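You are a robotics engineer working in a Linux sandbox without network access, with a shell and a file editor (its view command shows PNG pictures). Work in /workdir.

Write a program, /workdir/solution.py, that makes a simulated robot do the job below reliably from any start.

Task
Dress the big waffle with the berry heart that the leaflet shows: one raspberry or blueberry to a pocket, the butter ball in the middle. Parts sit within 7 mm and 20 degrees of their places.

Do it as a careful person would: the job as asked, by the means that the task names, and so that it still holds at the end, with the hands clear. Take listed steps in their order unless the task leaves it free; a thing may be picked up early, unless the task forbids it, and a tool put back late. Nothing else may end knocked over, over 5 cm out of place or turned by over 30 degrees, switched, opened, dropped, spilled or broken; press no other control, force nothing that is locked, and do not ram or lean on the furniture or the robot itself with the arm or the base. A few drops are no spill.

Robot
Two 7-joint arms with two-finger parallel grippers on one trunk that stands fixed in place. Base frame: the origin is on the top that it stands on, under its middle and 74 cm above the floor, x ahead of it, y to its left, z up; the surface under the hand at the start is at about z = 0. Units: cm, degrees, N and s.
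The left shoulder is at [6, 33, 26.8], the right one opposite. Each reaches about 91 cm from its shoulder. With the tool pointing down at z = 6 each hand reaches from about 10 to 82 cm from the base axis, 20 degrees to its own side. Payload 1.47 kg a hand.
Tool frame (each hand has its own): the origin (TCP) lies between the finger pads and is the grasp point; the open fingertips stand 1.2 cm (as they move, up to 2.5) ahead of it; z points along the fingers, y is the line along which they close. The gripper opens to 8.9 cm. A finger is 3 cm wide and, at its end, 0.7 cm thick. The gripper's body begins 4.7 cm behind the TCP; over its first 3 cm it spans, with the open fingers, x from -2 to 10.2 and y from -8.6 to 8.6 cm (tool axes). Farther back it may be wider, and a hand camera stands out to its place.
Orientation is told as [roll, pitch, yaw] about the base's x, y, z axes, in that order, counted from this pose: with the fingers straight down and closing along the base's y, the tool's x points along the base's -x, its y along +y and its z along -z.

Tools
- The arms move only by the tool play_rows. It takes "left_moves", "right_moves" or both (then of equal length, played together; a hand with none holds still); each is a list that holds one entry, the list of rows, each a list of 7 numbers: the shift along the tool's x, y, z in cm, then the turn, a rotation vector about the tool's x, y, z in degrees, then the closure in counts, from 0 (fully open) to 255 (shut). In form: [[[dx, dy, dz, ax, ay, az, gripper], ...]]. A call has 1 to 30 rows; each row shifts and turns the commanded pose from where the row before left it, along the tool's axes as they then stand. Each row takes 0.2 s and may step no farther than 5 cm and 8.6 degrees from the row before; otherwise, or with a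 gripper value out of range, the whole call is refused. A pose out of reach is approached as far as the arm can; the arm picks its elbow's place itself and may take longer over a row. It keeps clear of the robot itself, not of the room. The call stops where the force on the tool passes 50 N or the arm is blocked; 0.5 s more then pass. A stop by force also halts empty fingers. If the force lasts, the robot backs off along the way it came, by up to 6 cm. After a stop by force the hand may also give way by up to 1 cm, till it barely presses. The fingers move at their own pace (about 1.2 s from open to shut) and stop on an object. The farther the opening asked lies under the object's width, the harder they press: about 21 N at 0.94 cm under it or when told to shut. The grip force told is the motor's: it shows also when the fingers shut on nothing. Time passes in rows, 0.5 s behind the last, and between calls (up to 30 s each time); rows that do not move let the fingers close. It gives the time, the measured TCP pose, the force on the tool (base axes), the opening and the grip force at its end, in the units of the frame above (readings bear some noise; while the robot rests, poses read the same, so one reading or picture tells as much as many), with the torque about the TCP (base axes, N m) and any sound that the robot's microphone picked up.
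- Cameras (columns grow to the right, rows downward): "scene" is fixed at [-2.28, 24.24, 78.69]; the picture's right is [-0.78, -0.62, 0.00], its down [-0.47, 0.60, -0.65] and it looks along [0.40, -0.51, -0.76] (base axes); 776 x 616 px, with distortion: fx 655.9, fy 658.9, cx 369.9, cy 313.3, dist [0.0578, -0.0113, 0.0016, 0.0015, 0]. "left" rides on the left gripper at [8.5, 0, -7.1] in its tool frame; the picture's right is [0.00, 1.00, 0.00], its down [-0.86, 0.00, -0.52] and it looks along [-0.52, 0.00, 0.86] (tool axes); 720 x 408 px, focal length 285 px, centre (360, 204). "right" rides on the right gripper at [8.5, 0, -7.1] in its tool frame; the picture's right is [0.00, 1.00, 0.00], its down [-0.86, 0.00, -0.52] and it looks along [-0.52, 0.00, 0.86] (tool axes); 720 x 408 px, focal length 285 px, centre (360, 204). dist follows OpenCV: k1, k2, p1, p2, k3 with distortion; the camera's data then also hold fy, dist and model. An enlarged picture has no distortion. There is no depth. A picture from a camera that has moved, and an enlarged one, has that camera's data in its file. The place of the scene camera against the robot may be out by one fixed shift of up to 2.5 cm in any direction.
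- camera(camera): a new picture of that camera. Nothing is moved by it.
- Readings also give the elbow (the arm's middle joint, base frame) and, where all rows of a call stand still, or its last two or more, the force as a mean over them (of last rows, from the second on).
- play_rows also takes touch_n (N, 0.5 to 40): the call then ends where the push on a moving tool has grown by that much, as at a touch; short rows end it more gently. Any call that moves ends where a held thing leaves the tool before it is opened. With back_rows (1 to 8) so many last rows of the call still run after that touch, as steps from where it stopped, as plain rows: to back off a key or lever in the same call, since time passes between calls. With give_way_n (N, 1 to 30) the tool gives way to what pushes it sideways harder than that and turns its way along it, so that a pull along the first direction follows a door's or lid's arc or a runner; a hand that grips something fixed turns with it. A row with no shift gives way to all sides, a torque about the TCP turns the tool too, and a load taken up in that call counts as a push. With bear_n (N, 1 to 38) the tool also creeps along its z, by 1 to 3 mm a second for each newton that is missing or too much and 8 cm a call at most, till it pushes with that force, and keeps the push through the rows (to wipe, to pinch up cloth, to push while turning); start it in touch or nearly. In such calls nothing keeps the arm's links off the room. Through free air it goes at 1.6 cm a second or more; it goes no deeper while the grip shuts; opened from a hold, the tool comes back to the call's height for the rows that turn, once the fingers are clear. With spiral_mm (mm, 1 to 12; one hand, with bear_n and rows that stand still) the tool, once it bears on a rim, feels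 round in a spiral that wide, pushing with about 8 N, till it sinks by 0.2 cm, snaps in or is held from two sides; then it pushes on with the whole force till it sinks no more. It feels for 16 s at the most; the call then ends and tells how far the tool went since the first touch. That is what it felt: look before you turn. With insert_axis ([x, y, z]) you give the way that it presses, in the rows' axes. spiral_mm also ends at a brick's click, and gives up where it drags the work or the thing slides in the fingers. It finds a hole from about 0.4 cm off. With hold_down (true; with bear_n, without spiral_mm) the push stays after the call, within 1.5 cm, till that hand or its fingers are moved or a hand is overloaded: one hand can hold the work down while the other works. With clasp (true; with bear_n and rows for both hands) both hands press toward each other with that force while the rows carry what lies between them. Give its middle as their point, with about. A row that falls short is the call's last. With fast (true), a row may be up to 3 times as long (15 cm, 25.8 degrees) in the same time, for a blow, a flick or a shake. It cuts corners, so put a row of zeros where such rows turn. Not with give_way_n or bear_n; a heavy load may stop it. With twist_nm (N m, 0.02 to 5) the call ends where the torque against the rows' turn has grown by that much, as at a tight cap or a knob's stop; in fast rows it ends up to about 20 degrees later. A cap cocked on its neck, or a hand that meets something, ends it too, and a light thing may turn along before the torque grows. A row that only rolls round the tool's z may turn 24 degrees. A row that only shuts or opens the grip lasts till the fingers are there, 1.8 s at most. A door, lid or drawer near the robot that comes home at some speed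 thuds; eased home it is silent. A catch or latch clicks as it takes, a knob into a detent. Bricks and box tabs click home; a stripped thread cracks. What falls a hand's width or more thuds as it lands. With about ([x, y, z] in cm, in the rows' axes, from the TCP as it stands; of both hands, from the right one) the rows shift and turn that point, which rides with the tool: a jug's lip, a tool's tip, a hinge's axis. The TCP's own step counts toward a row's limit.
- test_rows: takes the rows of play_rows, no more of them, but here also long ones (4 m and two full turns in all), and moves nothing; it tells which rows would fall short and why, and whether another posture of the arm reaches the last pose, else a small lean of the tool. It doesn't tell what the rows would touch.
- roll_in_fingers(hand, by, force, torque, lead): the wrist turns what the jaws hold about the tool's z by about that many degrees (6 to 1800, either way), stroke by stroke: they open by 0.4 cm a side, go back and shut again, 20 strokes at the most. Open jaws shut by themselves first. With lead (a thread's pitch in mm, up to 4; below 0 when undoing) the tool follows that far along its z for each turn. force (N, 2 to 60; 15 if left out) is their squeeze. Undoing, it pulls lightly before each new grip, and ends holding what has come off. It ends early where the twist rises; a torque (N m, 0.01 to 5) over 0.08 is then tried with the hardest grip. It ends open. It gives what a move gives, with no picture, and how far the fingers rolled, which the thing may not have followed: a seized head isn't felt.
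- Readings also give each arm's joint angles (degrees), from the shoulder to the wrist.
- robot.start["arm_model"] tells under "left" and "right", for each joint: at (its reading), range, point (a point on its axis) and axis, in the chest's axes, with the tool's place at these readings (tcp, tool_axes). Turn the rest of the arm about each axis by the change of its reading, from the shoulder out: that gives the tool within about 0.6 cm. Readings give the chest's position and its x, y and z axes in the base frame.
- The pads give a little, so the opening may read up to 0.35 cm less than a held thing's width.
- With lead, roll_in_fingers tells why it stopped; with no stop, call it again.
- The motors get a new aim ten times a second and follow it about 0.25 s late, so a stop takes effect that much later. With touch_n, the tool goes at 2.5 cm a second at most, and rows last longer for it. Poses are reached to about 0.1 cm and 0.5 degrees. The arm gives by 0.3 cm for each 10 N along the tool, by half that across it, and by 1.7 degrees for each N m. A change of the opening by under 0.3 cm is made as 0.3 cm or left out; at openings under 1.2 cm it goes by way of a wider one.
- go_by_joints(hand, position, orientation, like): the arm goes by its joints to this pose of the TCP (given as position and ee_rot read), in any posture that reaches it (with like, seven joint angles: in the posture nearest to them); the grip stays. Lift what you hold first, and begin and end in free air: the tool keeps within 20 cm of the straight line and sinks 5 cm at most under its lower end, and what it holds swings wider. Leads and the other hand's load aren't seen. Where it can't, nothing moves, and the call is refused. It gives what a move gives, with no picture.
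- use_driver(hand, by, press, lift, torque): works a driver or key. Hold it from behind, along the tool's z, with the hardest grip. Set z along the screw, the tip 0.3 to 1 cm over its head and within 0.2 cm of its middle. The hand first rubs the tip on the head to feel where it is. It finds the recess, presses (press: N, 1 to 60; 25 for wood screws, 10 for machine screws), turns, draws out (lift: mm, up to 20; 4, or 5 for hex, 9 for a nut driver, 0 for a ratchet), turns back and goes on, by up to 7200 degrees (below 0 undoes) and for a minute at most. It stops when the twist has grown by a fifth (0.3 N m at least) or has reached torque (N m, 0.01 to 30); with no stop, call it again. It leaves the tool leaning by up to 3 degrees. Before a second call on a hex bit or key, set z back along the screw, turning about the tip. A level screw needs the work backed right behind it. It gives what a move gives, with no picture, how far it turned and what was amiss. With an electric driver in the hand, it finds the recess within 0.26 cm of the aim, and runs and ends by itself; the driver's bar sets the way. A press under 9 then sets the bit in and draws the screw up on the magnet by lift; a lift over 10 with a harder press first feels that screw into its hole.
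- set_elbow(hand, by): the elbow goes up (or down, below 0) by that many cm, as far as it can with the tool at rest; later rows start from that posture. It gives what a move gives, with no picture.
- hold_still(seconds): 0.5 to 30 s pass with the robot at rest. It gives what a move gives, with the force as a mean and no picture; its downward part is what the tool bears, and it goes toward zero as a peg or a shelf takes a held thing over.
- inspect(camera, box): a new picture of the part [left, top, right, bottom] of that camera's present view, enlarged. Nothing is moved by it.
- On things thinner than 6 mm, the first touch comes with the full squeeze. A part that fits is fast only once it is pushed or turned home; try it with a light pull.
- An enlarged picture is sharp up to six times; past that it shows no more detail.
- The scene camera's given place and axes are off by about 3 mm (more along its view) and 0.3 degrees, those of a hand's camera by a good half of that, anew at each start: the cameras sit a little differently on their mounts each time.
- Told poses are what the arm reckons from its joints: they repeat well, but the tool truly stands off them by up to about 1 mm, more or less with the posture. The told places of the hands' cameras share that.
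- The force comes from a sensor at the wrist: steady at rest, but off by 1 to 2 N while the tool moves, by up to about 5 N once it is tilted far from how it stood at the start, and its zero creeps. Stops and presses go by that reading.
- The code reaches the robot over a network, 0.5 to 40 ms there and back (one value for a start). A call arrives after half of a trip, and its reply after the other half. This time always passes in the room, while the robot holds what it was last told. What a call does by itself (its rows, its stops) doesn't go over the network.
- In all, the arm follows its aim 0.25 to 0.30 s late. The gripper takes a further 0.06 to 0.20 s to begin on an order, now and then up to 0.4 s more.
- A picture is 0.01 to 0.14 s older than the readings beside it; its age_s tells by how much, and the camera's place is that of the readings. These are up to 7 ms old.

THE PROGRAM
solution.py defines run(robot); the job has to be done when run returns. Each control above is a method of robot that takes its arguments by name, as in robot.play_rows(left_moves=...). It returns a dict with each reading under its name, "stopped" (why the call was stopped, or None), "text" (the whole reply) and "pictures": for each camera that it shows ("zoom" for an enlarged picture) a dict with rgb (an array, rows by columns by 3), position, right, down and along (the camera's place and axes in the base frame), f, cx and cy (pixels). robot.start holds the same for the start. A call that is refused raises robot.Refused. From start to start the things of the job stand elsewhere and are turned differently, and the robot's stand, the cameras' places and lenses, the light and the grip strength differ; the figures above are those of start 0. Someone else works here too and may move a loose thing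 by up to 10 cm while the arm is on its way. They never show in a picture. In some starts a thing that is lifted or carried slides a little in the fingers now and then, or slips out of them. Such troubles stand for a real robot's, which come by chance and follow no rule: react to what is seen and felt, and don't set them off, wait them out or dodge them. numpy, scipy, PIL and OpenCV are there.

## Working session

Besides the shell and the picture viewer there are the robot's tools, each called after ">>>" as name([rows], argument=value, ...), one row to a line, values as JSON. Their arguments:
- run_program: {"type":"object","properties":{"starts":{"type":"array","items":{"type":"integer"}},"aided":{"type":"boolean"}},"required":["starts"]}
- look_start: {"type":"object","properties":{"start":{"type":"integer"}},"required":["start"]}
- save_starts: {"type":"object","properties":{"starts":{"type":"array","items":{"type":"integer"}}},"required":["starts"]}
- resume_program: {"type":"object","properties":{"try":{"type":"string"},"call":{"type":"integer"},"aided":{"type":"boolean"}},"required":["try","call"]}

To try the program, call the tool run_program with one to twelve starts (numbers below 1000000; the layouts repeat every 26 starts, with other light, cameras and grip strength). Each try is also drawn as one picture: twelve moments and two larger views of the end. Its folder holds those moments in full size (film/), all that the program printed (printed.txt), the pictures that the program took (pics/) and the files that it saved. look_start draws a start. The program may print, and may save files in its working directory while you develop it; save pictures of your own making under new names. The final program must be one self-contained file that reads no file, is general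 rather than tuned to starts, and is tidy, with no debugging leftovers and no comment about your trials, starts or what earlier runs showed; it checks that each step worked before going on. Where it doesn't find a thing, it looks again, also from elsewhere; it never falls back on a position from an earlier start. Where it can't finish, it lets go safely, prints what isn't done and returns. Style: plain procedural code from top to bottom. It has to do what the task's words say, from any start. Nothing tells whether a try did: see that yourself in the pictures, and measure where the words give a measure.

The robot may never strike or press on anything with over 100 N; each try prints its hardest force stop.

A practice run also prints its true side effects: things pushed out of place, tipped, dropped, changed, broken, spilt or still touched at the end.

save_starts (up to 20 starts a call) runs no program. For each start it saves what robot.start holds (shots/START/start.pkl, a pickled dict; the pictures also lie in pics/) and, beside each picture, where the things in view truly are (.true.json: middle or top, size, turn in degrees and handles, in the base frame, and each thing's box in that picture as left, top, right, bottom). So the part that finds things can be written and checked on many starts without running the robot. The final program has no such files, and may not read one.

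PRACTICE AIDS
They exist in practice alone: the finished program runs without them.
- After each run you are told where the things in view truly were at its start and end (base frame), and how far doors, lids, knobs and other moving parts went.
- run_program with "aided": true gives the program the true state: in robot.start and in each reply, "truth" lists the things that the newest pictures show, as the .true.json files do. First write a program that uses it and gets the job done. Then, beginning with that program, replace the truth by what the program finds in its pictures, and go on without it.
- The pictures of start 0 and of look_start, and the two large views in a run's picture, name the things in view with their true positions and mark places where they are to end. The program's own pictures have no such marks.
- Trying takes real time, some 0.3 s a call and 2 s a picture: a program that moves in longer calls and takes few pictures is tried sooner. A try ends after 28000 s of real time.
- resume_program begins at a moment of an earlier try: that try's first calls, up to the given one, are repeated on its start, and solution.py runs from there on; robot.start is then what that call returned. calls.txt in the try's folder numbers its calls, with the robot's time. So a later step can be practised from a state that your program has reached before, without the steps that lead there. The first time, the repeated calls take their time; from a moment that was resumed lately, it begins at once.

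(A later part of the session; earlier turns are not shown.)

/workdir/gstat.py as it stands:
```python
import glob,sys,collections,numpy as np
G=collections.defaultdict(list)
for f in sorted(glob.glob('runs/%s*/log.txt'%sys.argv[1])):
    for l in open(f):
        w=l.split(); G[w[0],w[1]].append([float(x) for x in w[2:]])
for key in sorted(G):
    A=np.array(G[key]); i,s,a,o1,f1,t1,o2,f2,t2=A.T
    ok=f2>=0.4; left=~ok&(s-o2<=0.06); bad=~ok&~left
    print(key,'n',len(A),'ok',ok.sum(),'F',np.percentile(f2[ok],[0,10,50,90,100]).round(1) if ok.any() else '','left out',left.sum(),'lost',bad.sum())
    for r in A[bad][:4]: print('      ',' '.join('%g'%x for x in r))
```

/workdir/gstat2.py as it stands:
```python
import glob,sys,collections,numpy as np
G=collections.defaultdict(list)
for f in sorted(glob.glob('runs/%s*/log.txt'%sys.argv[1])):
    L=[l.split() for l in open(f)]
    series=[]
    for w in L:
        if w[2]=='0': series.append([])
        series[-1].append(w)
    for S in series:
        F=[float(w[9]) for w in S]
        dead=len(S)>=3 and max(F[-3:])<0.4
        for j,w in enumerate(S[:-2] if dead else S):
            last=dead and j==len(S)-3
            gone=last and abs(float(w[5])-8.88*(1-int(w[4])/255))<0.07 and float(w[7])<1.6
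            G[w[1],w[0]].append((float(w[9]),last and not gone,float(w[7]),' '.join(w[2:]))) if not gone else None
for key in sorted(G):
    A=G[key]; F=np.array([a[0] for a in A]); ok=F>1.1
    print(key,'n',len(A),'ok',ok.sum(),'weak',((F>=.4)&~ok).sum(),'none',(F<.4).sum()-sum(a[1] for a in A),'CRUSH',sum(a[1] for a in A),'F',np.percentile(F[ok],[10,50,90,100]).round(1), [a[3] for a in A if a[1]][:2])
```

```bash
cd /workdir && ls runs/*/log.txt | sed 's/_start.*//' | uniq -c; ls runs/089_start358; for p in $(ls runs/*/log.txt | sed 's/_start.*//' | uniq); do f=$(ls -d ${p}_* | head -1); echo $f; grep -h -E "^COND|^REPEAT" $f/*.py 2>/dev/null | cut -c1-220; head -3 $f/log.txt; done
```

```text
      2 runs/018
      1 runs/020
      4 runs/023
      1 runs/024
      1 runs/025
      1 runs/026
      3 runs/027
      3 runs/028
      1 runs/029
      4 runs/030
      2 runs/031
      1 runs/033
      1 runs/034
      1 runs/035
      1 runs/036
      4 runs/037
      1 runs/038
      6 runs/039
     12 runs/042
      1 runs/043
     12 runs/044
      1 runs/048
      1 runs/049
     12 runs/050
      1 runs/051
      6 runs/069
      3 runs/071
      4 runs/077
      8 runs/078
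      4 runs/089
calls.txt
film
film.png
log.txt
pics
printed.txt
solution.py
runs/018_start115
t=39 WORLD 9 pics 16 parts 0 seated; waffle [ 30.75 -36.11   0.21] tray [32.8 -7.2  0.5] leaflet [ 50. -23.   0.] mount [-0.16 -0.2   0.38 -0.12  0.02 -0.09] clutter 1355
t=39 WORLD 9 pics 16 parts 0 seated; waffle [ 30.75 -36.11   0.21] tray [32.8 -7.2  0.5] leaflet [ 50. -23.   0.] mount [-0.16 -0.2   0.38 -0.12  0.02 -0.09] clutter 1355
   pinpoint butter ball [ 40.29 -12.82   1.3 ] -> [ 40.27 -12.77   1.3 ] TRUE [40.4, -12.7, 1.3] d=[0.13 0.07 0.  ] tilt=0
runs/020_start0
free 170 205:2.97>1.75 206:2.97>1.68 207:2.97>1.68 208:2.97>1.68 209:2.97>1.55 210:2.97>1.55 211:2.97>1.55 212:2.97>1.49 213:2.97>1.49 214:2.97>1.49 215:2.97>1.35 216:2.97>1.35 217:2.97>1.29 218:2.97>1.29
free -10 205:2.08>1.75 206:2.08>1.68 207:1.95>1.68 208:1.95>1.68 209:1.95>1.55 210:1.88>1.55 211:1.88>1.55 212:1.88>1.49 213:1.75>1.49 214:1.75>1.49 215:1.75>1.35 216:1.68>1.35 217:1.68>1.35 218:1.68>1.29
free -14 205:2.28>1.75 206:2.15>1.68 207:2.15>1.68 208:2.15>1.68 209:2.08>1.55 210:2.08>1.55 211:1.95>1.55 212:1.95>1.49 213:1.95>1.49 214:1.88>1.49 215:1.88>1.35 216:1.88>1.35 217:1.75>1.35 218:1.75>1.29
runs/023_start0
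rasp 220 1.49/5.6/4.9 1.49/5.2/4.4 1.49/4.3/4.7 1.45/4.3/4.2 1.49/5.1/4.4 1.52/4.5/4.6 1.49/5.3/4.3 1.45/4.3/4.6 1.45/4.8/4.2 1.45/4.1/4.0 1.45/4.1/3.7 1.45/4.5/3.9
rasp 212 1.68/2.9/2.9 1.65/3.9/3.5 1.68/2.8/3.1 1.68/3.9/3.4 1.68/2.3/2.7 1.65/1.5/2.3 1.68/2.3/2.4 1.72/2.4/2.9 1.68/3.5/3.5 1.68/2.4/3.0 1.65/3.2/3.4 1.68/3.6/2.8
blue 219 1.52/4.7/4.6 1.55/4.3/4.3 1.55/6.6/6.2 1.58/4.3/4.9 1.58/5.6/6.0 1.55/6.3/6.4 1.55/5.9/6.6 1.55/5.5/6.4 1.55/6.4/5.8 1.55/5.9/6.1 1.55/5.9/6.0 1.55/5.9/5.9
runs/024_start2
runs/025_start2
{'stopped': None, 'text': 'every row is in reach', 'every row is in reach': '', 'truth': [{'name': 'raspberry', 'centre': [35.0, -14.0, 1.0], 'size': [1.9, 1.8, 2.0], 'yaw': -152.0, 'tilt': 0, 'foot_top_z': [0.0, 2.0]}, {'name': 'raspberry', 'centre': [40.2, -6.0, 1.4], 'size': [1.9, 1.8, 2.0], 'yaw': -115.0, 'tilt': 0, 'foot_top_z': [0.4, 2.4]}, {'name': 'raspberry', 'centre': [34.1, -4.5, 1.4], 'size': [1.9, 1.8, 2.0], 'yaw': -30.0, 'tilt': 0, 'foot_top_z': [0.4, 2.4]}, {'name': 'blueberry', 'centre': [40.2, 1.0, 1.2], 'size': [1.7, 1.6, 1.5], 'yaw': -23.0, 'tilt': 0, 'foot_top_z': [0.4, 1.9]}, {'name': 'raspberry', 'centre': [26.9, -6.1, 1.4], 'size': [1.9, 1.8, 2.0], 'yaw': -104.0, 'tilt': 0, 'foot_top_z': [0.4, 2.4]}, {'name': 'blueberry', 'centre': [50.5, 1.4, 1.2], 'size': [1.7, 1.6, 1.5], 'yaw': -105.0, 'tilt': 0, 'foot_top_z': [0.4, 1.9]}, {'name': 'raspberry', 'centre': [14.7, -13.3, 1.0], 'size': [1.9, 1.8, 2.0], 'yaw': 118.0, 'tilt': 0, 'foot_top_z': [0.0, 2.0]}, {'name': 'raspberry', 'centre': [51.1, -23.3, 1.0], 'size': [1.9, 1.8, 2.0], 'yaw': -69.0, 'tilt': 0, 'foot_top_z': [0.0, 2.0]}, {'name': 'blueberry', 'centre': [8.0, -11.4, 0.8], 'size': [1.7, 1.6, 1.5], 'yaw': -150.0, 'tilt': 0, 'foot_top_z': [0.0, 1.5]}, {'name': 'butter ball', 'centre':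 [52.1, -8.0, 1.3], 'size': [1.9, 1.8, 1.8], 'yaw': -162.0, 'tilt': 0, 'foot_top_z': [0.4, 2.2]}, {'name': 'blueberry', 'centre': [44.4, -5.3, 1.2], 'size': [1.7, 1.6, 1.5], 'yaw': -70.0, 'tilt': 0, 'foot_top_z': [0.4, 1.9]}, {'name': 'raspberry', 'centre': [18.0, -23.4, 1.0], 'size': [1.9, 1.8, 2.0], 'yaw': 117.0, 'tilt': 0, 'foot_top_z': [0.0, 2.0]}, {'name': 'raspberry', 'centre': [46.8, -15.5, 1.0], 'size': [1.9, 1.8, 2.0], 'yaw': -58.0, 'tilt': 0, 'foot_top_z': [0.0, 2.0]}, {'name': 'blueberry', 'centre': [30.1, -2.6, 1.2], 'size': [1.7, 1.6, 1.5], 'yaw': -31.0, 'tilt': 0, 'foot_top_z': [0.4, 1.9]}, {'name': 'raspberry', 'centre': [10.2, -3.5, 1.0], 'size': [1.9, 1.8, 2.0], 'yaw': 146.0, 'tilt': 0, 'foot_top_z': [0.0, 2.0]}, {'name': 'raspberry', 'centre': [19.5, -13.6, 1.0], 'size': [1.9, 1.8, 2.0], 'yaw': 12.0, 'tilt': 0, 'foot_top_z': [0.0, 2.0]}], 'pictures': {}}
runs/026_start2
{'stopped': None, 'text': 'taken', 'taken': '', 'truth': [{'name': 'raspberry', 'centre': [35.0, -14.0, 1.0], 'size': [1.9, 1.8, 2.0], 'yaw': -152.0, 'tilt': 0, 'foot_top_z': [0.0, 2.0]}, {'name': 'raspberry', 'centre': [40.2, -6.0, 1.4], 'size': [1.9, 1.8, 2.0], 'yaw': -115.0, 'tilt': 0, 'foot_top_z': [0.4, 2.4]}, {'name': 'raspberry', 'centre': [34.1, -4.5, 1.4], 'size': [1.9, 1.8, 2.0], 'yaw': -30.0, 'tilt': 0, 'foot_top_z': [0.4, 2.4]}, {'name': 'blueberry', 'centre': [40.2, 1.0, 1.2], 'size': [1.7, 1.6, 1.5], 'yaw': -23.0, 'tilt': 0, 'foot_top_z': [0.4, 1.9]}, {'name': 'raspberry', 'centre': [26.9, -6.1, 1.4], 'size': [1.9, 1.8, 2.0], 'yaw': -104.0, 'tilt': 0, 'foot_top_z': [0.4, 2.4]}, {'name': 'blueberry', 'centre': [50.5, 1.4, 1.2], 'size': [1.7, 1.6, 1.5], 'yaw': -105.0, 'tilt': 0, 'foot_top_z': [0.4, 1.9]}, {'name': 'raspberry', 'centre': [14.7, -13.3, 1.0], 'size': [1.9, 1.8,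 2.0], 'yaw': 118.0, 'tilt': 0, 'foot_top_z': [0.0, 2.0]}, {'name': 'raspberry', 'centre': [51.1, -23.3, 1.0], 'size': [1.9, 1.8, 2.0], 'yaw': -69.0, 'tilt': 0, 'foot_top_z': [0.0, 2.0]}, {'name': 'blueberry', 'centre': [8.0, -11.4, 0.8], 'size': [1.7, 1.6, 1.5], 'yaw': -150.0, 'tilt': 0, 'foot_top_z': [0.0, 1.5]}, {'name': 'butter ball', 'centre': [52.1, -8.0, 1.3], 'size': [1.9, 1.8, 1.8], 'yaw': -162.0, 'tilt': 0, 'foot_top_z': [0.4, 2.2]}, {'name': 'blueberry', 'centre': [44.4, -5.3, 1.2], 'size': [1.7, 1.6, 1.5], 'yaw': -70.0, 'tilt': 0, 'foot_top_z': [0.4, 1.9]}, {'name': 'raspberry', 'centre': [18.0, -23.4, 1.0], 'size': [1.9, 1.8, 2.0], 'yaw': 117.0, 'tilt': 0, 'foot_top_z': [0.0, 2.0]}, {'name': 'raspberry', 'centre': [46.8, -15.5, 1.0], 'size': [1.9, 1.8, 2.0], 'yaw': -58.0, 'tilt': 0, 'foot_top_z': [0.0, 2.0]}, {'name': 'blueberry', 'centre': [30.1, -2.6, 1.2], 'size': [1.7, 1.6, 1.5], 'yaw': -31.0, 'tilt': 0, 'foot_top_z': [0.4, 1.9]}, {'name': 'raspberry', 'centre': [10.2, -3.5, 1.0], 'size': [1.9, 1.8, 2.0], 'yaw': 146.0, 'tilt': 0, 'foot_top_z': [0.0, 2.0]}, {'name': 'raspberry', 'centre': [19.5, -13.6, 1.0], 'size': [1.9, 1.8, 2.0], 'yaw': 12.0, 'tilt': 0, 'foot_top_z': [0.0, 2.0]}], 'pictures': {'right': {'position': array([34.97, -5.56, 10.35]), 'right': array([ 1.    , -0.0016, -0.0027]), 'down': array([ 1.000e-04, -8.528e-01,  5.223e-01]), 'along': array([-0.0031, -0.5223, -0.8528]), 'f': 285.2, 'cx': 360.0, 'cy': 204.0, 'age_s': 0.106, 'rgb': array([[[252, 249, 253],
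        [252, 251, 251],
        [253, 252, 251],
runs/027_start120
COND={'raspberry':[(214,.22,'rest'),(214,.65,'rest'),(214,.22,'lift')],'blueberry':[(215,.55,'rest')]}
runs/028_start115
COND={'raspberry':[(214,.3,'quick'),(214,.3,'lift'),(214,.3,'quick'),(214,.3,'rest')]}
rasp 214 0.3 quick tray 1.47/0.3/1.3 2.12/1.1/0.1@1.45 1.45/0.0/0.0
rasp 214 0.3 lift tray 1.55/4.4/4.5 1.60/3.2/3.2 1.55/4.9/4.5 1.55/3.4/3.8 1.55/3.1/3.0 1.55/3.0/2.5 1.55/2.5/2.2 1.55/3.0/2.9 1.51/2.5/2.5 1.51/3.0/2.4 1.51/3.3/3.0 1.51/2.9/2.8 1.55/3.0/2.7 1.55/3.1/3.6 1.55/3.1/3.0 1.55/2.3/2.9
rasp 214 0.3 quick tray 1.55/4.7/4.4 1.55/3.5/3.3 1.55/2.8/3.6 1.91/0.8/0.1@1.45 1.45/0.0/0.1
runs/029_start115
free 216 100:1.36/0.1>1.36/0.0 106:1.36/0.0>1.36/0.1 112:1.36/0.1>1.36/0.1 118:1.36/0.0>1.36/0.1 124:1.36/0.1>1.36/0.0 130:1.36/0.0>1.36/0.0 136:1.36/0.0>1.36/0.1 142:1.36/0.1>1.36/0.0 148:1.36/0.0>1.36/0.0 154:1.36/0.0>1.36/0.0 160:1.36/0.0>1.36/0.0 166:1.36/0.1>1.36/0.1 172:1.36/0.0>1.36/0.1 178:1.36/0.0>1.36/0.0 184:1.36/0.1>1.36/0.0 190:1.36/0.1>1.36/0.1 196:1.36/0.1>1.36/0.1
[ 40.7 -18.9   1. ] 216 196:1.36/0.0>1.36/0.2 192:1.36/0.0>1.36/0.1 188:1.36/0.0>1.36/0.1 184:1.36/0.0>1.36/0.1 180:1.36/0.0>1.36/0.0 176:1.36/0.1>1.36/0.1 172:1.36/0.1>1.36/0.1 168:1.36/0.1>1.36/0.1 164:1.36/0.1>1.36/0.0 160:1.36/0.1>1.36/0.0 156:1.36/0.1>1.36/0.0 152:1.36/0.0>1.36/0.0 148:1.36/0.2>1.36/0.0 144:1.36/0.1>1.36/0.2 140:1.36/0.0>1.36/0.0 136:1.36/0.2>1.36/0.0 132:1.36/0.0>1.36/0.1 128:1.36/0.0>1.36/0.0 124:1.36/0.0>1.36/0.1 120:1.36/0.1>1.36/0.1 116:1.36/0.0>1.36/0.1 112:1.36/0.0>1.36/0.0
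[ 46.5 -25.7   1. ] 216 196:1.45/6.0>1.99/0.8 192:1.41/1.3>1.41/0.8 188:1.41/0.9>1.41/0.7 184:1.36/1.4>1.36/1.6 180:1.41/0.7>1.41/0.8 176:1.41/0.7>1.41/0.6 172:1.36/1.7>1.36/1.0 168:1.41/1.0>1.41/0.9 164:1.41/0.0>1.41/0.2 160:1.36/1.1>1.36/1.4 156:1.41/0.7>1.41/0.7 152:1.41/0.9>1.41/0.4 148:1.36/1.6>1.36/1.8 144:1.41/0.9>1.41/1.1 140:1.41/0.5>1.41/0.5 136:1.36/1.6>1.41/1.4 132:1.41/0.6>1.41/0.8 128:1.45/0.3>1.45/1.0 124:1.36/1.4>1.41/1.2 120:1.41/0.7>1.41/0.5 116:1.45/1.1>1.45/0.1 112:1.36/1.3>1.41/1.2
runs/030_start104
COND={'raspberry':[(206,),(208,),(210,)],'blueberry':[(212,),(214,)],'butter ball':[(208,)]}
rasp (210,) rel 138 1.71/4.0 | 1.71/3.2 1.71/3.2
rasp (206,) rel 150 1.77/1.2 | 1.77/1.8 1.77/1.8
rasp (208,) rel 116 1.77/2.8 | 1.77/2.2 1.77/2.7
runs/031_start115
COND={'raspberry':[((208,),.8),((210,),.8)],'blueberry':[((212,),.6),((214,),.6)],'butter ball':[((208,),.7)]}
rasp (208,) 0.8 0.0 tray 1.68/3.5 | 1.68/3.3 1.68/3.2
rasp (210,) 0.8 0.0 tray 1.72/3.1 | 1.72/3.5 1.72/3.2
rasp (208,) 0.8 0.0 tray 1.85/0.0S | 1.51/0.0 1.51/0.1
runs/033_start1
move 1.60/0.1(1.3) 1.60/0.0(0.7)
fast 1.56/0.1(1.2) 1.56/0.0(0.8)
touch 1.60/0.1(1.3) 1.60/0.1(0.8)
runs/034_start115
from 195 2.08/0.1(1.2) +1:2.08/0.1(0.8) +2:2.08/0.0(0.8) +3:2.08/0.1(0.7) +4:2.08/0.0(0.8) +5:2.08/0.1(0.8) +6:1.81/0.0(1.3) +7:1.81/0.1(1.3) +8:1.81/0.1(1.3) +9:1.81/0.0(1.3) +10:1.81/0.1(1.3) +11:1.68/0.0(1.3)
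from 195 2.08/0.1(1.2) -1:2.08/0.0(0.8) -2:2.08/0.0(0.8) -3:2.08/0.0(0.8) -4:2.08/0.1(0.8) -5:2.08/0.0(0.7) -6:2.39/0.1(1.3) -7:2.39/0.1(1.3) -8:2.39/0.1(1.3) -9:2.39/0.0(1.4) -10:2.48/0.1(1.3) -11:2.48/0.1(1.3)
creep1 191:2.29/0.0(0.8) 192:2.29/0.1(0.8) 193:2.29/0.0(0.7) 194:2.29/0.0(0.8) 195:2.29/0.0(0.8) 196:1.99/0.1(1.4) 197:1.99/0.1(0.7) 198:1.99/0.1(0.8) 199:1.99/0.1(0.8) 200:1.99/0.1(0.8) 201:1.99/0.2(0.7) 202:1.99/0.0(0.8) 203:1.99/0.0(0.8) 204:1.68/0.0(1.3) 205:1.68/0.0(0.8) 206:1.68/0.1(0.8) 207:1.68/0.0(0.8) 208:1.68/0.1(0.8) 209:1.68/0.0(0.8) 210:1.68/0.0(0.7) 211:1.68/0.1(0.8) 212:1.68/0.0(0.8) 213:1.68/0.1(0.8) 214:1.36/0.2(1.3) 215:1.36/0.0(0.8)
runs/035_start115
REPEAT=6
COND={'raspberry':["[play([S(200)])[:4],play([S(206)])]"],'blueberry':["[play([S(204)])[:4],play([S(210)])]"],'butter ball':["[play([S(197)])[:4],play([S(203)])]"]}
rasp 0 1.89 1.72/3.3(1.2)>1.72/3.2|1.89 1.68/0.0S(1.3)>1.68/0.1
rasp 0 1.89 1.76/2.9(1.3)>1.76/3.4|1.91 1.72/2.4(1.4)>1.72/2.6|1.89 1.72/2.6(1.3)>1.72/3.3|1.89 1.68/2.2(1.3)>1.68/1.9|1.89 2.04/1.2S(1.5)>1.76/0.1
rasp 0 1.95 1.72/1.2(1.3)>1.72/1.3|1.91 1.72/3.0(1.4)>1.72/3.1|1.89 1.76/2.9(1.3)>1.76/3.0|1.91 1.76/3.2(1.4)>1.76/3.4|1.91 1.72/2.3(1.3)>1.72/2.3|1.91 1.68/2.1(1.4)>1.68/1.7
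runs/036_start115
REPEAT=8
COND={'raspberry':["[play([S(197)])[:4],play([S(203)])]","[play([S(198)])[:4],play([M(210,0),M(202,1)])]"]}
rasp 0 1.95 1.95/0.1(0.8)>1.95/0.1
rasp 1 1.95 1.72/2.3(0.9)>1.72/2.9|1.99 1.72/2.6(0.9)>1.72/2.1|1.95 1.72/2.7(0.9)>1.72/2.5|1.99 1.95/0.1(1.6)>1.95/0.0
rasp 0 2.04 1.81/0.6(1.3)>1.81/1.1|1.95 1.95/0.1(0.8)>1.95/0.0
runs/037_start0
REPEAT=8
COND={'raspberry':[L(199,209,203)],'blueberry':[L(205,214,209)],'butter ball':[L(199,208,203)]}
rasp 0 1.95 1.72/2.3>1.72/2.0|2.01 1.68/1.7>1.72/1.7|2.01 1.75/2.6>1.75/3.1|1.91 1.72/2.2>1.72/1.9|1.91 1.75/2.3>1.75/2.6|1.91 1.75/1.7>1.75/1.6|1.91 1.72/2.0>1.72/1.8|1.91 1.72/1.2>1.72/0.7
rasp 0 2.01 1.58/0.1>1.55/0.1
rasp 0 1.95 1.72/2.7>1.72/1.9|2.01 1.75/2.9>1.75/2.7|1.91 1.72/2.3>1.75/1.7|1.91 1.75/2.2>1.75/2.7|1.91 1.72/1.7>1.72/1.7|2.01 1.72/2.2>1.72/1.9|1.91 1.72/2.5>1.72/1.2|2.01 1.75/2.2>1.75/2.8
runs/038_start11
[ 14.9  -30.8    0.75] 0 None [-79.9, 24.0, 108.8, 138.6, 151.4, -53.3, 34.8]
  lean 30 r0:body:3.9 r0:body:3.9 r0:body:3.9 | r0:body:4.0 r0:body:3.9 r0:body:4.1 |
  lean 40 r0:body:0.6 ok r0:body:0.4 | r0:body:2.4 r0:body:1.8 r0:body:2.1 |
runs/039_start115
t=39 WORLD 9 pics 16 parts 0 seated; waffle [ 30.74 -36.11   0.18] tray [32.8 -7.2  0.5] leaflet [ 50. -23.   0.] mount [-0.15 -0.22  0.38 -0.17  0.01 -0.07] clutter 1347
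t=39 WORLD 9 pics 16 parts 0 seated; waffle [ 30.74 -36.11   0.18] tray [32.8 -7.2  0.5] leaflet [ 50. -23.   0.] mount [-0.15 -0.22  0.38 -0.17  0.01 -0.07] clutter 1347
   pinpoint butter ball [ 40.28 -12.8    1.3 ] -> [ 40.28 -12.78   1.3 ] TRUE [40.4, -12.7, 1.3] d=[0.12 0.08 0.  ] tilt=0
runs/042_start130
Traceback (most recent call last):
  File "solution.py", line 1059, in run
    try: _T['robot'] = _Spy(robot); _run(_T['robot'])
runs/043_start141
t=36 WORLD 9 pics 16 parts 0 seated; waffle [ 30.89 -35.98   0.12] tray [32.8 -7.   0.5] leaflet [ 50. -23.   0.] mount [-0.1  -0.09 -0.06  0.04  0.04 -0.12] clutter 1396
t=36 WORLD 9 pics 16 parts 0 seated; waffle [ 30.89 -35.98   0.12] tray [32.8 -7.   0.5] leaflet [ 50. -23.   0.] mount [-0.1  -0.09 -0.06  0.04  0.04 -0.12] clutter 1396
   pinpoint butter ball [ 40.39 -12.72   1.3 ] -> [ 40.44 -12.67   1.3 ] TRUE [40.4, -12.7, 1.3] d=[-0.04 -0.03  0.  ] tilt=0
runs/044_start156
t=38 WORLD 9 pics 16 parts 0 seated; waffle [ 35.85 -40.95   0.02] tray [ 37.8 -12.    0.5] leaflet [ 55.2 -28.2   0. ] mount [ 0.01 -0.11 -0.21  0.07  0.2  -0.16] clutter 1172
t=38 WORLD 9 pics 16 parts 0 seated; waffle [ 35.85 -40.95   0.02] tray [ 37.8 -12.    0.5] leaflet [ 55.2 -28.2   0. ] mount [ 0.01 -0.11 -0.21  0.07  0.2  -0.16] clutter 1172
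   pinpoint butter ball [50.04 -8.29  1.3 ] -> [50.04 -8.29  1.3 ] TRUE [50.1, -8.4, 1.3] d=[ 0.06 -0.11  0.  ] tilt=0
runs/048_start194
t=37 WORLD 9 pics 16 parts 0 seated; waffle [ 35.85 -40.95  -0.03] tray [ 38.  -12.    0.5] leaflet [ 55.2 -28.    0. ] mount [0.06 0.05 0.34 0.23 0.04 0.27] clutter 1172
t=37 WORLD 9 pics 16 parts 0 seated; waffle [ 35.85 -40.95  -0.03] tray [ 38.  -12.    0.5] leaflet [ 55.2 -28.    0. ] mount [0.06 0.05 0.34 0.23 0.04 0.27] clutter 1172
   pinpoint butter ball [ 49.63 -23.96   0.9 ] -> [ 49.63 -24.03   0.9 ] 
runs/049_start209
t=39 WORLD 9 pics 16 parts 0 seated; waffle [ 30.88 -35.87   0.32] tray [32.8 -6.8  0.5] leaflet [ 50.2 -23.2   1. ] mount [ 0.07 -0.06  0.34 -0.11 -0.03 -0.1 ] clutter 1389
t=39 WORLD 9 pics 16 parts 0 seated; waffle [ 30.88 -35.87   0.32] tray [32.8 -6.8  0.5] leaflet [ 50.2 -23.2   1. ] mount [ 0.07 -0.06  0.34 -0.11 -0.03 -0.1 ] clutter 1389
   pinpoint butter ball [41.07 -1.13  1.3 ] -> [41.07 -1.18  1.3 ] 
runs/050_start216
t=36 WORLD 9 pics 16 parts 0 seated; waffle [ 30.87 -36.     0.18] tray [32.8 -7.   0.5] leaflet [ 50.  -23.2   0. ] mount [-0.12 -0.21  0.15 -0.03  0.09 -0.09] clutter 1351
t=36 WORLD 9 pics 16 parts 0 seated; waffle [ 30.87 -36.     0.18] tray [32.8 -7.   0.5] leaflet [ 50.  -23.2   0. ] mount [-0.12 -0.21  0.15 -0.03  0.09 -0.09] clutter 1351
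   pinpoint butter ball [43.65 -8.67  1.3 ] -> [43.62 -8.64  1.3 ] 
runs/051_start248
t=37 WORLD 9 pics 16 parts 0 seated; waffle [ 35.86 -41.05  -0.03] tray [ 37.8 -12.    0.5] leaflet [ 55.2 -28.2   0. ] mount [-0.19 -0.09 -0.05 -0.04 -0.1  -0.  ] clutter 1073
t=37 WORLD 9 pics 16 parts 0 seated; waffle [ 35.86 -41.05  -0.03] tray [ 37.8 -12.    0.5] leaflet [ 55.2 -28.2   0. ] mount [-0.19 -0.09 -0.05 -0.04 -0.1  -0.  ] clutter 1073
   pinpoint butter ball [ 32.43 -15.84   1.3 ] -> [ 32.38 -15.79   1.3 ] 
runs/069_start287
t=37 WORLD 9 pics 16 parts 0 seated; waffle [ 30.88 -36.03   0.09] tray [32.8 -7.   0.5] leaflet [ 50.4 -23.4   0. ] mount [-0.14 -0.07  0.06 -0.01 -0.01 -0.03] clutter 1319
t=37 WORLD 9 pics 16 parts 0 seated; waffle [ 30.88 -36.03   0.09] tray [32.8 -7.   0.5] leaflet [ 50.4 -23.4   0. ] mount [-0.14 -0.07  0.06 -0.01 -0.01 -0.03] clutter 1319
   pinpoint butter ball [41.23 -1.28  1.3 ] -> [41.23 -1.33  1.3 ] TRUE [41.2, -1.3, 1.3] d=[-0.03  0.03  0.  ] tilt=0
runs/071_start350
t=38 WORLD 9 pics 16 parts 0 seated; waffle [ 35.76 -40.96  -0.03] tray [ 37.8 -12.    0.5] leaflet [ 55.  -28.2   0. ] mount [-0.04 -0.06  0.22 -0.01  0.06 -0.08] clutter 1075
t=38 WORLD 9 pics 16 parts 0 seated; waffle [ 35.76 -40.96  -0.03] tray [ 37.8 -12.    0.5] leaflet [ 55.  -28.2   0. ] mount [-0.04 -0.06  0.22 -0.01  0.06 -0.08] clutter 1075
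   pinpoint butter ball [ 49.55 -23.97   0.9 ] -> [ 49.53 -24.05   0.9 ] TRUE [49.6, -24.1, 0.9] d=[ 0.07 -0.05  0.  ] tilt=0
runs/077_start343
REPEAT = 12
COND = {'raspberry': [(199, 'M(c+9,c+9,c+9,c+4)'), (200, '[S(closure_for(s-0.175))]'), (199, '[S(closure_for(s-0.175))]'), (199, 'M(c+9,c+9,c+4,c+4)'), (200, '[S(closure_for(s-0.175))]')],
butt 1 0 2.01 202 2.01 0.1 0.7 2.01 0.0 1.2
butt 1 1 2.01 202 2.01 0.0 0.8 2.01 0.0 1.2
butt 1 2 2.01 202 2.01 0.0 0.7 2.01 0.0 1.2
runs/078_start340
REPEAT = 20
COND = [(-16, (9, 4, 5)), (0, (9, 9, 4, 5)), (-16, (9, 9, 4, 4)), (0, (9, 9, 4, 4)), (-8, (9, 4, 5))]
butt 2 0 2.51 208 1.75 2.5 1.3 1.75 3.2 0.7
butt 3 1 1.75 208 1.85 1.1 1.9 1.85 1.5 0.8
butt 4 2 2.15 208 1.72 5.3 1.1 1.72 5.8 0.8
runs/089_start358
REPEAT = 10
blue 0 0 207 1.66 0.1 1.1
blue 0 0 208 1.63 0.9 0.9
blue 0 1 207 1.63 0.6 0.9
```

```bash
cd /workdir && cat > gstat4.py <<'EOF'
import glob,sys,collections,numpy as np
for f in sorted(glob.glob('runs/%s*/log.txt'%sys.argv[1])):
    L=[l.split() for l in open(f)]
    print(f)
    P=collections.defaultdict(list)
    for w in L: P[w[0],int(w[1])].append((int(w[3]),float(w[4]),float(w[5])))
    for k,A in P.items():
        A=np.array(A); m=(A[:,2]>.25)&(A[:,2]<3)
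        if m.sum()<4: continue
        c=np.polyfit(A[m,1],A[m,2],1)
        d=A[:,1]-8.88*(1-A[:,0]/255)
        print('  ',k,len(A),'w=%.3f'%np.median(A[m,1]+A[m,2]/40),'open-asked (no contact) %.3f sd %.3f'%(d[~m].mean(),d[~m].std()), 'max with contact %.3f'%d[m].max(), 'maxopen contact %.2f'%A[m,1].max())
EOF
python3 gstat4.py 089; grep -B6 -A6 " 17.8 " runs/089_start358/log.txt; grep "^blue 1 " runs/089_start385/log.txt | head -50 | awk '{printf "%s:%s:%s  ", $4,$5,$6} END {print ""}'
```

```text
runs/089_start358/log.txt
   ('blue', 0) 44 w=1.652 open-asked (no contact) 0.000 sd 0.030 max with contact 0.058 maxopen contact 1.73
   ('blue', 1) 45 w=1.652 open-asked (no contact) -0.005 sd 0.024 max with contact 0.033 maxopen contact 1.66
   ('blue', 2) 44 w=1.650 open-asked (no contact) 0.003 sd 0.032 max with contact 0.033 maxopen contact 1.66
   ('blue', 3) 54 w=1.652 open-asked (no contact) 0.006 sd 0.025 max with contact 0.068 maxopen contact 1.66
   ('butt', 5) 29 w=1.820 open-asked (no contact) 0.010 sd 0.026 max with contact 0.054 maxopen contact 1.89
   ('rasp', 6) 23 w=1.835 open-asked (no contact) 0.014 sd 0.025 max with contact 0.079 maxopen contact 1.89
   ('rasp', 7) 28 w=1.812 open-asked (no contact) 0.018 sd 0.033 max with contact 0.079 maxopen contact 1.89
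   ('rasp', 8) 28 w=1.828 open-asked (no contact) 0.014 sd 0.028 max with contact 0.054 maxopen contact 1.89
   ('rasp', 9) 24 w=1.834 open-asked (no contact) 0.023 sd 0.032 max with contact 0.079 maxopen contact 1.89
   ('rasp', 10) 31 w=1.800 open-asked (no contact) -0.002 sd 0.028 max with contact 0.079 maxopen contact 1.89
   ('rasp', 11) 23 w=1.829 open-asked (no contact) 0.010 sd 0.033 max with contact 0.019 maxopen contact 1.82
   ('rasp', 12) 30 w=1.805 open-asked (no contact) 0.020 sd 0.030 max with contact 0.049 maxopen contact 1.89
   ('rasp', 13) 26 w=1.833 open-asked (no contact) -0.002 sd 0.023 max with contact 0.079 maxopen contact 1.89
   ('rasp', 14) 22 w=1.828 open-asked (no contact) -0.014 sd 0.063 max with contact 0.049 maxopen contact 1.82
   ('rasp', 15) 28 w=1.828 open-asked (no contact) 0.026 sd 0.041 max with contact 0.058 maxopen contact 1.89
runs/089_start364/log.txt
   ('blue', 0) 51 w=1.657 open-asked (no contact) 0.013 sd 0.028 max with contact 0.068 maxopen contact 1.67
   ('blue', 1) 48 w=1.647 open-asked (no contact) 0.019 sd 0.031 max with contact 0.033 maxopen contact 1.67
   ('blue', 2) 45 w=1.654 open-asked (no contact) 0.025 sd 0.023 max with contact 0.068 maxopen contact 1.67
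   ('blue', 3) 51 w=1.652 open-asked (no contact) 0.011 sd 0.026 max with contact 0.068 maxopen contact 1.67
   ('blue', 4) 46 w=1.657 open-asked (no contact) 0.006 sd 0.024 max with contact 0.068 maxopen contact 1.67
   ('butt', 5) 29 w=1.857 open-asked (no contact) 0.025 sd 0.014 max with contact 0.064 maxopen contact 1.87
   ('rasp', 6) 29 w=1.840 open-asked (no contact) 0.014 sd 0.016 max with contact 0.064 maxopen contact 1.87
   ('rasp', 7) 28 w=1.825 open-asked (no contact) 0.023 sd 0.023 max with contact 0.064 maxopen contact 1.87
   ('rasp', 8) 23 w=1.849 open-asked (no contact) 0.022 sd 0.028 max with contact 0.064 maxopen contact 1.87
   ('rasp', 9) 29 w=1.840 open-asked (no contact) 0.014 sd 0.023 max with contact 0.064 maxopen contact 1.87
   ('rasp', 10) 26 w=1.851 open-asked (no contact) 0.004 sd 0.032 max with contact 0.064 maxopen contact 1.87
   ('rasp', 11) 31 w=1.823 open-asked (no contact) 0.017 sd 0.026 max with contact 0.064 maxopen contact 1.87
   ('rasp', 12) 15 w=1.875 open-asked (no contact) 0.006 sd 0.032 max with contact 0.234 maxopen contact 2.01
   ('rasp', 14) 26 w=1.848 open-asked (no contact) 0.016 sd 0.022 max with contact 0.064 maxopen contact 1.87
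   ('rasp', 15) 25 w=1.823 open-asked (no contact) 0.014 sd 0.016 max with contact 0.064 maxopen contact 1.87
runs/089_start369/log.txt
   ('blue', 0) 62 w=1.628 open-asked (no contact) 0.009 sd 0.027 max with contact 0.068 maxopen contact 1.67
   ('blue', 1) 47 w=1.662 open-asked (no contact) 0.010 sd 0.028 max with contact 0.068 maxopen contact 1.67
   ('blue', 2) 44 w=1.655 open-asked (no contact) -0.003 sd 0.020 max with contact 0.068 maxopen contact 1.67
   ('blue', 3) 50 w=1.660 open-asked (no contact) 0.013 sd 0.030 max with contact 0.068 maxopen contact 1.67
   ('blue', 4) 40 w=1.656 open-asked (no contact) 0.009 sd 0.032 max with contact 0.068 maxopen contact 1.67
   ('butt', 5) 26 w=1.853 open-asked (no contact) 0.024 sd 0.028 max with contact 0.069 maxopen contact 1.88
   ('rasp', 6) 18 w=1.860 open-asked (no contact) 0.025 sd 0.016 max with contact 0.034 maxopen contact 1.88
   ('rasp', 7) 21 w=1.855 open-asked (no contact) 0.027 sd 0.015 max with contact 0.069 maxopen contact 1.88
   ('rasp', 8) 27 w=1.845 open-asked (no contact) 0.015 sd 0.029 max with contact 0.069 maxopen contact 1.88
   ('rasp', 9) 26 w=1.848 open-asked (no contact) 0.015 sd 0.018 max with contact 0.069 maxopen contact 1.88
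   ('rasp', 10) 24 w=1.850 open-asked (no contact) 0.033 sd 0.002 max with contact 0.069 maxopen contact 1.88
   ('rasp', 11) 23 w=1.850 open-asked (no contact) 0.027 sd 0.023 max with contact 0.069 maxopen contact 1.88
   ('rasp', 12) 28 w=1.823 open-asked (no contact) 0.015 sd 0.018 max with contact 0.069 maxopen contact 1.88
   ('rasp', 13) 22 w=1.853 open-asked (no contact) 0.028 sd 0.025 max with contact 0.034 maxopen contact 1.88
   ('rasp', 15) 20 w=1.855 open-asked (no contact) 0.022 sd 0.016 max with contact 0.069 maxopen contact 1.88
runs/089_start385/log.txt
   ('blue', 0) 57 w=1.655 open-asked (no contact) 0.010 sd 0.025 max with contact 0.078 maxopen contact 1.68
   ('blue', 1) 39 w=1.677 open-asked (no contact) 0.003 sd 0.025 max with contact 0.078 maxopen contact 1.68
   ('blue', 2) 50 w=1.664 open-asked (no contact) 0.011 sd 0.026 max with contact 0.043 maxopen contact 1.68
   ('blue', 3) 42 w=1.665 open-asked (no contact) 0.010 sd 0.023 max with contact 0.043 maxopen contact 1.68
   ('blue', 4) 55 w=1.640 open-asked (no contact) 0.009 sd 0.029 max with contact 0.043 maxopen contact 1.68
   ('butt', 5) 21 w=1.878 open-asked (no contact) 0.037 sd 0.023 max with contact 0.079 maxopen contact 1.89
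   ('rasp', 6) 33 w=1.828 open-asked (no contact) 0.029 sd 0.026 max with contact 0.069 maxopen contact 1.85
   ('rasp', 7) 24 w=1.834 open-asked (no contact) 0.035 sd 0.031 max with contact 0.054 maxopen contact 1.85
   ('rasp', 8) 27 w=1.860 open-asked (no contact) 0.018 sd 0.026 max with contact 0.079 maxopen contact 1.89
   ('rasp', 10) 28 w=1.845 open-asked (no contact) 0.042 sd 0.021 max with contact 0.079 maxopen contact 1.89
   ('rasp', 11) 21 w=1.835 open-asked (no contact) 0.032 sd 0.016 max with contact 0.034 maxopen contact 1.85
   ('rasp', 12) 28 w=1.858 open-asked (no contact) 0.040 sd 0.027 max with contact 0.079 maxopen contact 1.89
   ('rasp', 13) 34 w=1.826 open-asked (no contact) 0.020 sd 0.030 max with contact 0.069 maxopen contact 1.89
rasp 14 6 203 1.82 1.0 1.0
rasp 14 7 202 1.82 0.9 0.9
rasp 14 8 202 1.82 0.6 1.1
rasp 14 9 202 1.82 0.3 0.9
rasp 14 9 203 1.82 0.3 1.0
rasp 14 9 204 1.79 0.4 0.9
rasp 14 9 205 1.57 17.8 0.9
rasp 15 0 202 1.82 0.5 0.9
rasp 15 0 203 1.89 0.2 1.0
rasp 15 0 204 1.79 1.8 0.9
rasp 15 1 202 1.82 1.1 0.9
rasp 15 2 202 1.82 0.6 0.9
rasp 15 3 202 1.89 0.5 1.0
207:1.68:0.7  207:1.68:0.6  207:1.68:0.6  207:1.68:0.0  208:1.64:0.5  209:1.68:0.6  207:1.68:0.3  208:1.68:0.4  209:1.64:1.0  207:1.72:0.0  208:1.64:1.0  207:1.68:0.4  208:1.68:0.4  209:1.60:1.1  207:1.68:0.0  208:1.64:0.9  207:1.64:0.0  208:1.60:0.1  209:1.60:0.2  210:1.55:1.2  207:1.64:0.0  208:1.64:0.2  209:1.60:1.0  207:1.68:0.1  208:1.64:1.0  207:1.68:0.7  207:1.68:0.2  208:1.68:0.3  209:1.64:1.1  207:1.68:0.8  207:1.68:0.6  207:1.68:0.1  208:1.64:0.8  207:1.64:0.8  207:1.64:0.9  207:1.68:0.6  207:1.68:0.1  208:1.68:0.1  209:1.64:0.8  
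```

```bash
cd /workdir && python3 gstat2.py 078 | cut -c1-200; echo; cat runs/030*/log.txt runs/031*/log.txt | awk '{print $1,$2}' | sort | uniq -c; cat runs/030*/log.txt runs/031*/log.txt | grep S | cut -c1-120; echo; sed -n '/^REPEAT/,/^def run/p' runs/077_start343/solution.py | cut -c1-400; python3 gstat.py 077 | cut -c1-200
```

```text
('0', 'blue') n 122 ok 20 weak 66 none 34 CRUSH 2 F [1.2 1.5 1.8 1.9] ['12 2.31 214 1.65 0.1 1.2 1.65 0.1 0.7', '0 2.28 214 1.60 0.0 1.2 1.60 0.0 0.7']
('0', 'butt') n 24 ok 1 weak 12 none 11 CRUSH 0 F [14.6 14.6 14.6 14.6] []
('0', 'rasp') n 242 ok 1 weak 93 none 146 CRUSH 2 F [1.5 1.5 1.5 1.5] ['10 2.52 208 1.85 0.0 1.2 1.85 0.2 0.7', '8 2.51 208 1.82 0.8 1.2 1.82 0.0 0.7']
('1', 'blue') n 122 ok 117 weak 0 none 0 CRUSH 5 F [2.3 3.  4.3 4.8] ['8 1.72 214 1.61 0.0 1.9 1.61 0.1 0.7', '11 1.72 214 1.56 0.1 1.9 1.56 0.2 0.7']
('1', 'butt') n 24 ok 23 weak 1 none 0 CRUSH 0 F [2.4 3.  3.7 4.8] []
('1', 'rasp') n 245 ok 229 weak 12 none 2 CRUSH 2 F [1.6 2.3 3.2 4.2] ['5 1.91 208 1.84 0.0 1.9 1.84 0.1 0.7', '3 1.92 208 1.76 0.1 1.9 1.76 0.0 0.7']
('2', 'blue') n 118 ok 101 weak 14 none 1 CRUSH 2 F [2.  2.8 3.5 4. ] ['17 2.31 214 1.55 0.0 1.8 1.55 0.0 0.8', '17 2.32 214 1.60 0.0 1.9 1.60 0.0 0.8']
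('2', 'butt') n 24 ok 17 weak 5 none 2 CRUSH 0 F [2.1 2.7 3.3 3.6] []
('2', 'rasp') n 245 ok 206 weak 25 none 10 CRUSH 4 F [1.6 2.4 3.1 3.8] ['7 2.51 208 1.82 0.1 1.9 1.82 0.1 0.7', '9 2.52 208 1.85 0.0 1.9 1.85 0.1 0.7']
('3', 'blue') n 118 ok 114 weak 1 none 0 CRUSH 3 F [2.2 3.  4.1 5.3] ['7 1.72 214 1.55 0.1 1.8 1.55 0.0 0.8', '6 1.75 214 1.55 0.1 1.9 1.55 0.1 0.7']
('3', 'butt') n 25 ok 23 weak 0 none 1 CRUSH 1 F [ 2.   2.7  4.8 10.1] ['0 2.01 208 1.88 0.0 1.9 1.88 0.0 0.8']
('3', 'rasp') n 245 ok 231 weak 5 none 3 CRUSH 6 F [1.7 2.3 3.2 4.4] ['0 1.95 208 1.91 0.2 1.8 1.91 0.2 0.7', '4 2.01 208 1.83 0.0 1.9 1.83 0.0 0.7']
('4', 'blue') n 118 ok 22 weak 65 none 30 CRUSH 1 F [1.2 1.5 1.9 2. ] ['0 1.96 214 1.56 0.1 1.2 1.56 0.0 0.7']
('4', 'butt') n 24 ok 3 weak 10 none 11 CRUSH 0 F [5.6 5.8 6.8 7. ] []
('4', 'rasp') n 242 ok 6 weak 101 none 131 CRUSH 4 F [1.2 1.2 1.7 2.1] ['17 2.21 208 1.85 0.1 1.2 1.85 0.0 0.7', '8 2.15 208 1.80 0.5 1.1 1.80 0.2 0.8']

     12 blue (212,)
     11 blue (214,)
      4 butt (208,)
     12 rasp (206,)
     21 rasp (208,)
     20 rasp (210,)
blue (212,) rel 135 1.57/0.2S | 1.48/0.1 1.48/0.1
rasp (206,) rel  95 1.76/0.1S | 1.76/0.1 1.76/0.1
rasp (208,) rel 178 1.68/0.1S | 1.68/0.0 1.68/0.0
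blue (212,) rel  62 2.39/0.6S | 1.47/0.1 1.47/0.0
blue (214,) rel  76 1.51/5.2 | 1.51/0.4S 1.51/1.4
rasp (206,) rel 131 1.64/12.2 | 1.68/0.1S 1.68/0.1
rasp (210,) rel 134 1.95/0.5S | 1.60/1.3 1.60/1.6
rasp (208,) rel 153 1.73/6.5 | 2.55/0.1S 1.60/0.0
rasp (210,) rel  90 1.65/4.6 | 2.08/1.1S 1.65/1.5
rasp (206,) rel  84 2.00/0.5S | 1.73/0.0 1.73/0.0
blue (212,) rel  63 1.48/0.1S | 1.48/0.1 1.48/0.0
blue (214,) rel 173 1.27/21.1 | 1.44/0.0S 1.44/0.0
rasp (206,) rel  51 1.77/0.1S | 1.77/0.1 1.77/0.1
blue (212,) rel 130 1.52/0.1S | 1.52/0.0 1.52/0.0
rasp (206,) rel  56 1.63/13.1 | 2.03/1.0S 1.73/0.0
rasp (208,) 0.8 0.0 tray 1.85/0.0S | 1.51/0.0 1.51/0.1
blue (212,) 0.6 -0.8 tray 1.60/1.0S | 1.47/0.1 1.47/0.0
rasp (210,) 0.8 0.0 tabl 1.60/10.8 | 1.72/1.1S 1.60/1.2
blue (212,) 0.6 0.0 tabl 2.31/1.2S | 1.47/0.0 1.47/0.8
rasp (210,) 0.8 0.0 tabl 1.64/7.7 | 2.44/0.5S 1.60/0.0
rasp (210,) 0.8 0.0 tray 1.52/0.1 | 1.81/1.3S 1.60/0.2
rasp (210,) 0.8 0.0 tabl 1.63/2.8 | 1.52/0.0S 1.52/0.0
blue (212,) 0.6 0.0 tray 1.96/1.3S | 1.52/0.0 1.52/0.0

REPEAT = 12
COND = {'raspberry': [(199, 'M(c+9,c+9,c+9,c+4)'), (200, '[S(closure_for(s-0.175))]'), (199, '[S(closure_for(s-0.175))]'), (199, 'M(c+9,c+9,c+4,c+4)'), (200, '[S(closure_for(s-0.175))]')],
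        'blueberry': [(205, '[S(closure_for(s-0.175))]'), (204, '[S(closure_for(s-0.175))]'), (205, 'M(c+9,c+9,c+4,c+4)')],
        'butter ball': [(199, '[S(closure_for(s-0.175))]'), (198, '[S(closure_for(s-0.175))]')]}

def run(robot):
('blue', '0') n 69 ok 9 F [1.4 1.6 2.3 2.8 2.9] left out 58 lost 2
       4 1.75 210 1.49 0.1 1.3 1.49 0 1.2
       3 1.75 210 1.48 0.5 1.3 1.48 0.2 1.1
('blue', '1') n 51 ok 5 F [2.  2.1 2.3 2.6 2.8] left out 45 lost 1
       2 1.8 208 1.52 0.1 1.3 1.52 0 1.1
('blue', '2') n 67 ok 65 F [1.4 2.1 2.8 4.  4.6] left out 0 lost 2
       3 1.77 214 1.61 0.1 1.9 1.61 0.1 1.1
       2 1.73 214 1.57 0.1 1.9 1.57 0.1 1.1
('butt', '0') n 13 ok 3 F [2.  2.1 2.3 2.9 3.1] left out 9 lost 1
       0 1.93 205 1.65 0 1.2 1.65 0.1 1.2
('butt', '1') n 24 ok 0 F  left out 24 lost 0
('rasp', '0') n 96 ok 92 F [0.4 1.5 2.3 3.2 4.4] left out 4 lost 0
('rasp', '1') n 93 ok 8 F [1.1 1.3 1.7 2.8 3.2] left out 77 lost 8
       1 1.95 204 1.65 0 1.3 1.65 0.1 1.1
       1 1.88 206 1.75 0 1.3 1.72 0 1.2
       9 1.92 205 1.64 0 1.3 1.64 0 1.1
       1 1.92 205 1.64 0 0.7 1.64 0.1 1.2
('rasp', '2') n 55 ok 9 F [0.6 1.4 1.8 2.4 2.5] left out 41 lost 5
       1 1.91 205 1.82 0.2 1.6 1.82 0 1.1
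       6 1.95 204 1.68 0 1.3 1.68 0 1.2
       2 2 203 1.69 0.1 1.3 1.69 0 1.1
       5 1.95 204 1.69 0.1 1.3 1.69 0.2 1.1
('rasp', '3') n 70 ok 65 F [0.8 1.8 2.6 3.4 3.8] left out 1 lost 4
       10 1.91 208 1.82 0 1.9 1.82 0.1 1.1
       2 1.91 208 1.82 0 1.9 1.82 0 1.2
       9 1.92 208 1.85 0.1 1.9 1.85 0 1.1
       9 1.92 208 1.82 0 1.9 1.82 0 1.1
```

```bash
cd /workdir && sed -n '/^def run(robot)/,$p' runs/077_start343/solution.py | tail -32 | cut -c1-220; cat runs/077*/log.txt | awk '$1=="rasp" && $2==0' | head -40 | cut -d' ' -f3- | paste - - ; for c in 0 3; do echo cond $c; cat runs/077*/log.txt | awk -v c=$c '$1=="rasp" && $2==c {print $8}' | sort | uniq -c | paste -s; done; for c in 0 1 2 3 4; do echo cond $c; cat runs/078*/log.txt | awk -v c=$c '$2==c {print $8}' | sort | uniq -c | paste -s; done
```

```text
    def play(rows):
        t = state['reply']['clock']; r = call(robot, 'play_rows', right_moves=[rows]); state['closure'] = rows[-1][6]
        return '%.2f %.1f %.1f' % (r['right_opening'], r['right_grip_force'], r['clock'] - t)
    S = lambda c: [0] * 6 + [int(c)]
    def M(*cs): return [[0, 0, -0.1 * (-1) ** i, 0, 0, 0, int(c)] for i, c in enumerate(cs)]
    for part in world['parts']:
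        k = part['kind']
        cond = COND[k][n[k] % len(COND[k])]
        for choice in [c for c in grasp_choices(world, part) if c[1] == 0][:4]:
            route = route_to_grasp(robot, world, part, choice)
            if route: break
        else: continue
        yaw, lean, off, opened = choice
        if move(robot, route): draw_back(robot); continue
        place = pinpoint(make_view(snap(robot)), k, part['at'])
        if place is None: continue
        pose = holding_pose(place, yaw, 0, off)
        if creep(robot, pose) > 0.3:
            move(robot, [hover_for(pose)]); continue
        n[k] += 1; empty = 0
        for i in range(REPEAT):
            if i: move(robot, [(pose[0] + axes(yaw, 0) @ [rng.uniform(-.15, .15), (-1) ** i * rng.uniform(0, .1), 0], yaw + (i % 2) * 14 - 7 * (i % 3), 0)], step=1)
            s = set_jaws(robot, cond[0])['right_opening']
            rows = eval(cond[1], dict(S=S, M=M, c=cond[0], a=closure_for(s), s=s, closure_for=closure_for))
            got = play(rows)
            last = play([S(closure_for(state['reply']['right_opening']))] * 3)
            print(k[:4], COND[k].index(cond), i, '%.2f' % s, rows[0][6], got, last, file=out, flush=True)
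            empty = empty + 1 if state['reply']['right_grip_force'] < .4 and s - state['reply']['right_opening'] > 0.06 else 0
            set_jaws(robot, opened)
            if empty: break
        move(robot, [hover_for(pose)])
    move(robot, [raised(present_pose())])
0 2.01 208 1.75 3.0 1.3 1.75 2.8 1.2	1 1.91 208 1.75 2.5 1.4 1.75 2.8 1.1
2 1.91 208 1.72 1.1 1.4 1.72 1.4 1.2	3 2.01 208 1.72 2.3 1.4 1.75 2.1 1.1
4 1.91 208 1.75 2.1 1.4 1.75 2.1 1.2	5 1.91 208 1.75 2.4 1.4 1.75 2.3 1.1
6 1.91 208 1.75 2.2 1.4 1.75 2.2 1.2	7 1.95 208 1.75 1.5 1.4 1.75 1.7 1.1
8 1.95 208 1.72 1.2 1.4 1.72 1.2 1.2	9 1.91 208 1.72 2.2 1.3 1.75 2.5 1.2
10 1.91 208 1.75 1.9 1.4 1.75 2.6 1.2	11 1.91 208 1.75 2.2 1.3 1.75 2.7 1.2
0 1.95 208 1.75 1.9 1.4 1.75 1.4 1.1	1 1.95 208 1.72 0.8 1.4 1.72 1.0 1.2
2 1.91 208 1.75 3.2 1.4 1.75 2.3 1.1	3 1.91 208 1.75 1.4 1.4 1.75 2.2 1.2
4 1.91 208 1.75 2.1 1.3 1.75 2.1 1.2	5 1.91 208 1.75 1.9 1.4 1.75 1.8 1.2
6 1.91 208 1.75 1.2 1.3 1.75 1.5 1.2	7 1.91 208 1.72 1.5 1.4 1.72 1.5 1.1
8 2.01 208 1.75 2.8 1.3 1.75 2.6 1.2	9 1.91 208 1.75 1.0 1.4 1.75 1.7 1.1
10 1.91 208 1.75 2.3 1.4 1.75 2.0 1.2	11 1.91 208 1.75 1.5 1.4 1.75 1.2 1.1
0 2.00 208 1.69 2.7 1.4 1.69 2.3 1.1	1 2.00 208 1.72 3.2 1.4 1.72 2.8 1.1
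2 2.00 208 1.77 3.0 1.4 1.77 3.5 1.1	3 1.92 208 1.77 3.1 1.3 1.77 2.8 1.1
4 1.92 208 1.77 2.0 1.3 1.77 3.0 1.2	5 1.92 208 1.72 1.7 1.3 1.72 2.1 1.2
6 2.00 208 1.69 1.9 1.4 1.69 2.6 1.1	7 1.95 208 1.69 4.1 1.4 1.69 3.8 1.1
8 1.95 208 1.77 2.5 1.4 1.77 2.6 1.1	9 1.92 208 1.77 2.4 1.4 1.77 2.0 1.1
10 1.92 208 1.72 2.8 1.3 1.72 1.8 1.2	11 2.00 208 1.69 1.6 1.3 1.69 1.8 1.2
0 1.92 208 1.77 3.1 1.4 1.77 3.1 1.1	1 1.92 208 1.77 2.9 1.4 1.77 2.6 1.1
2 1.92 208 1.72 1.8 1.4 1.72 1.9 1.1	3 1.92 208 1.72 2.2 1.3 1.72 2.9 1.2
cond 0
     46 1.3	     46 1.4	      1 1.8	      3 1.9
cond 3
     36 1.3	     29 1.4	      5 1.9
cond 0
    218 1.1	    161 1.2	      3 1.3	      1 1.4	      3 1.6	     16 1.7	      1 1.8
cond 1
    190 1.3	    187 1.4	      2 1.5	      2 1.6	      2 1.8	     17 1.9
cond 2
    219 1.3	    160 1.4	      1 1.5	      4 1.8	     13 1.9	      2 2.0
cond 3
    205 1.3	    172 1.4	      1 1.5	      5 1.8	     18 1.9	      1 2.0
cond 4
    203 1.1	    177 1.2	      1 1.4	      1 1.5	      4 1.6	     13 1.7	      1 1.9	      1 2.0
```

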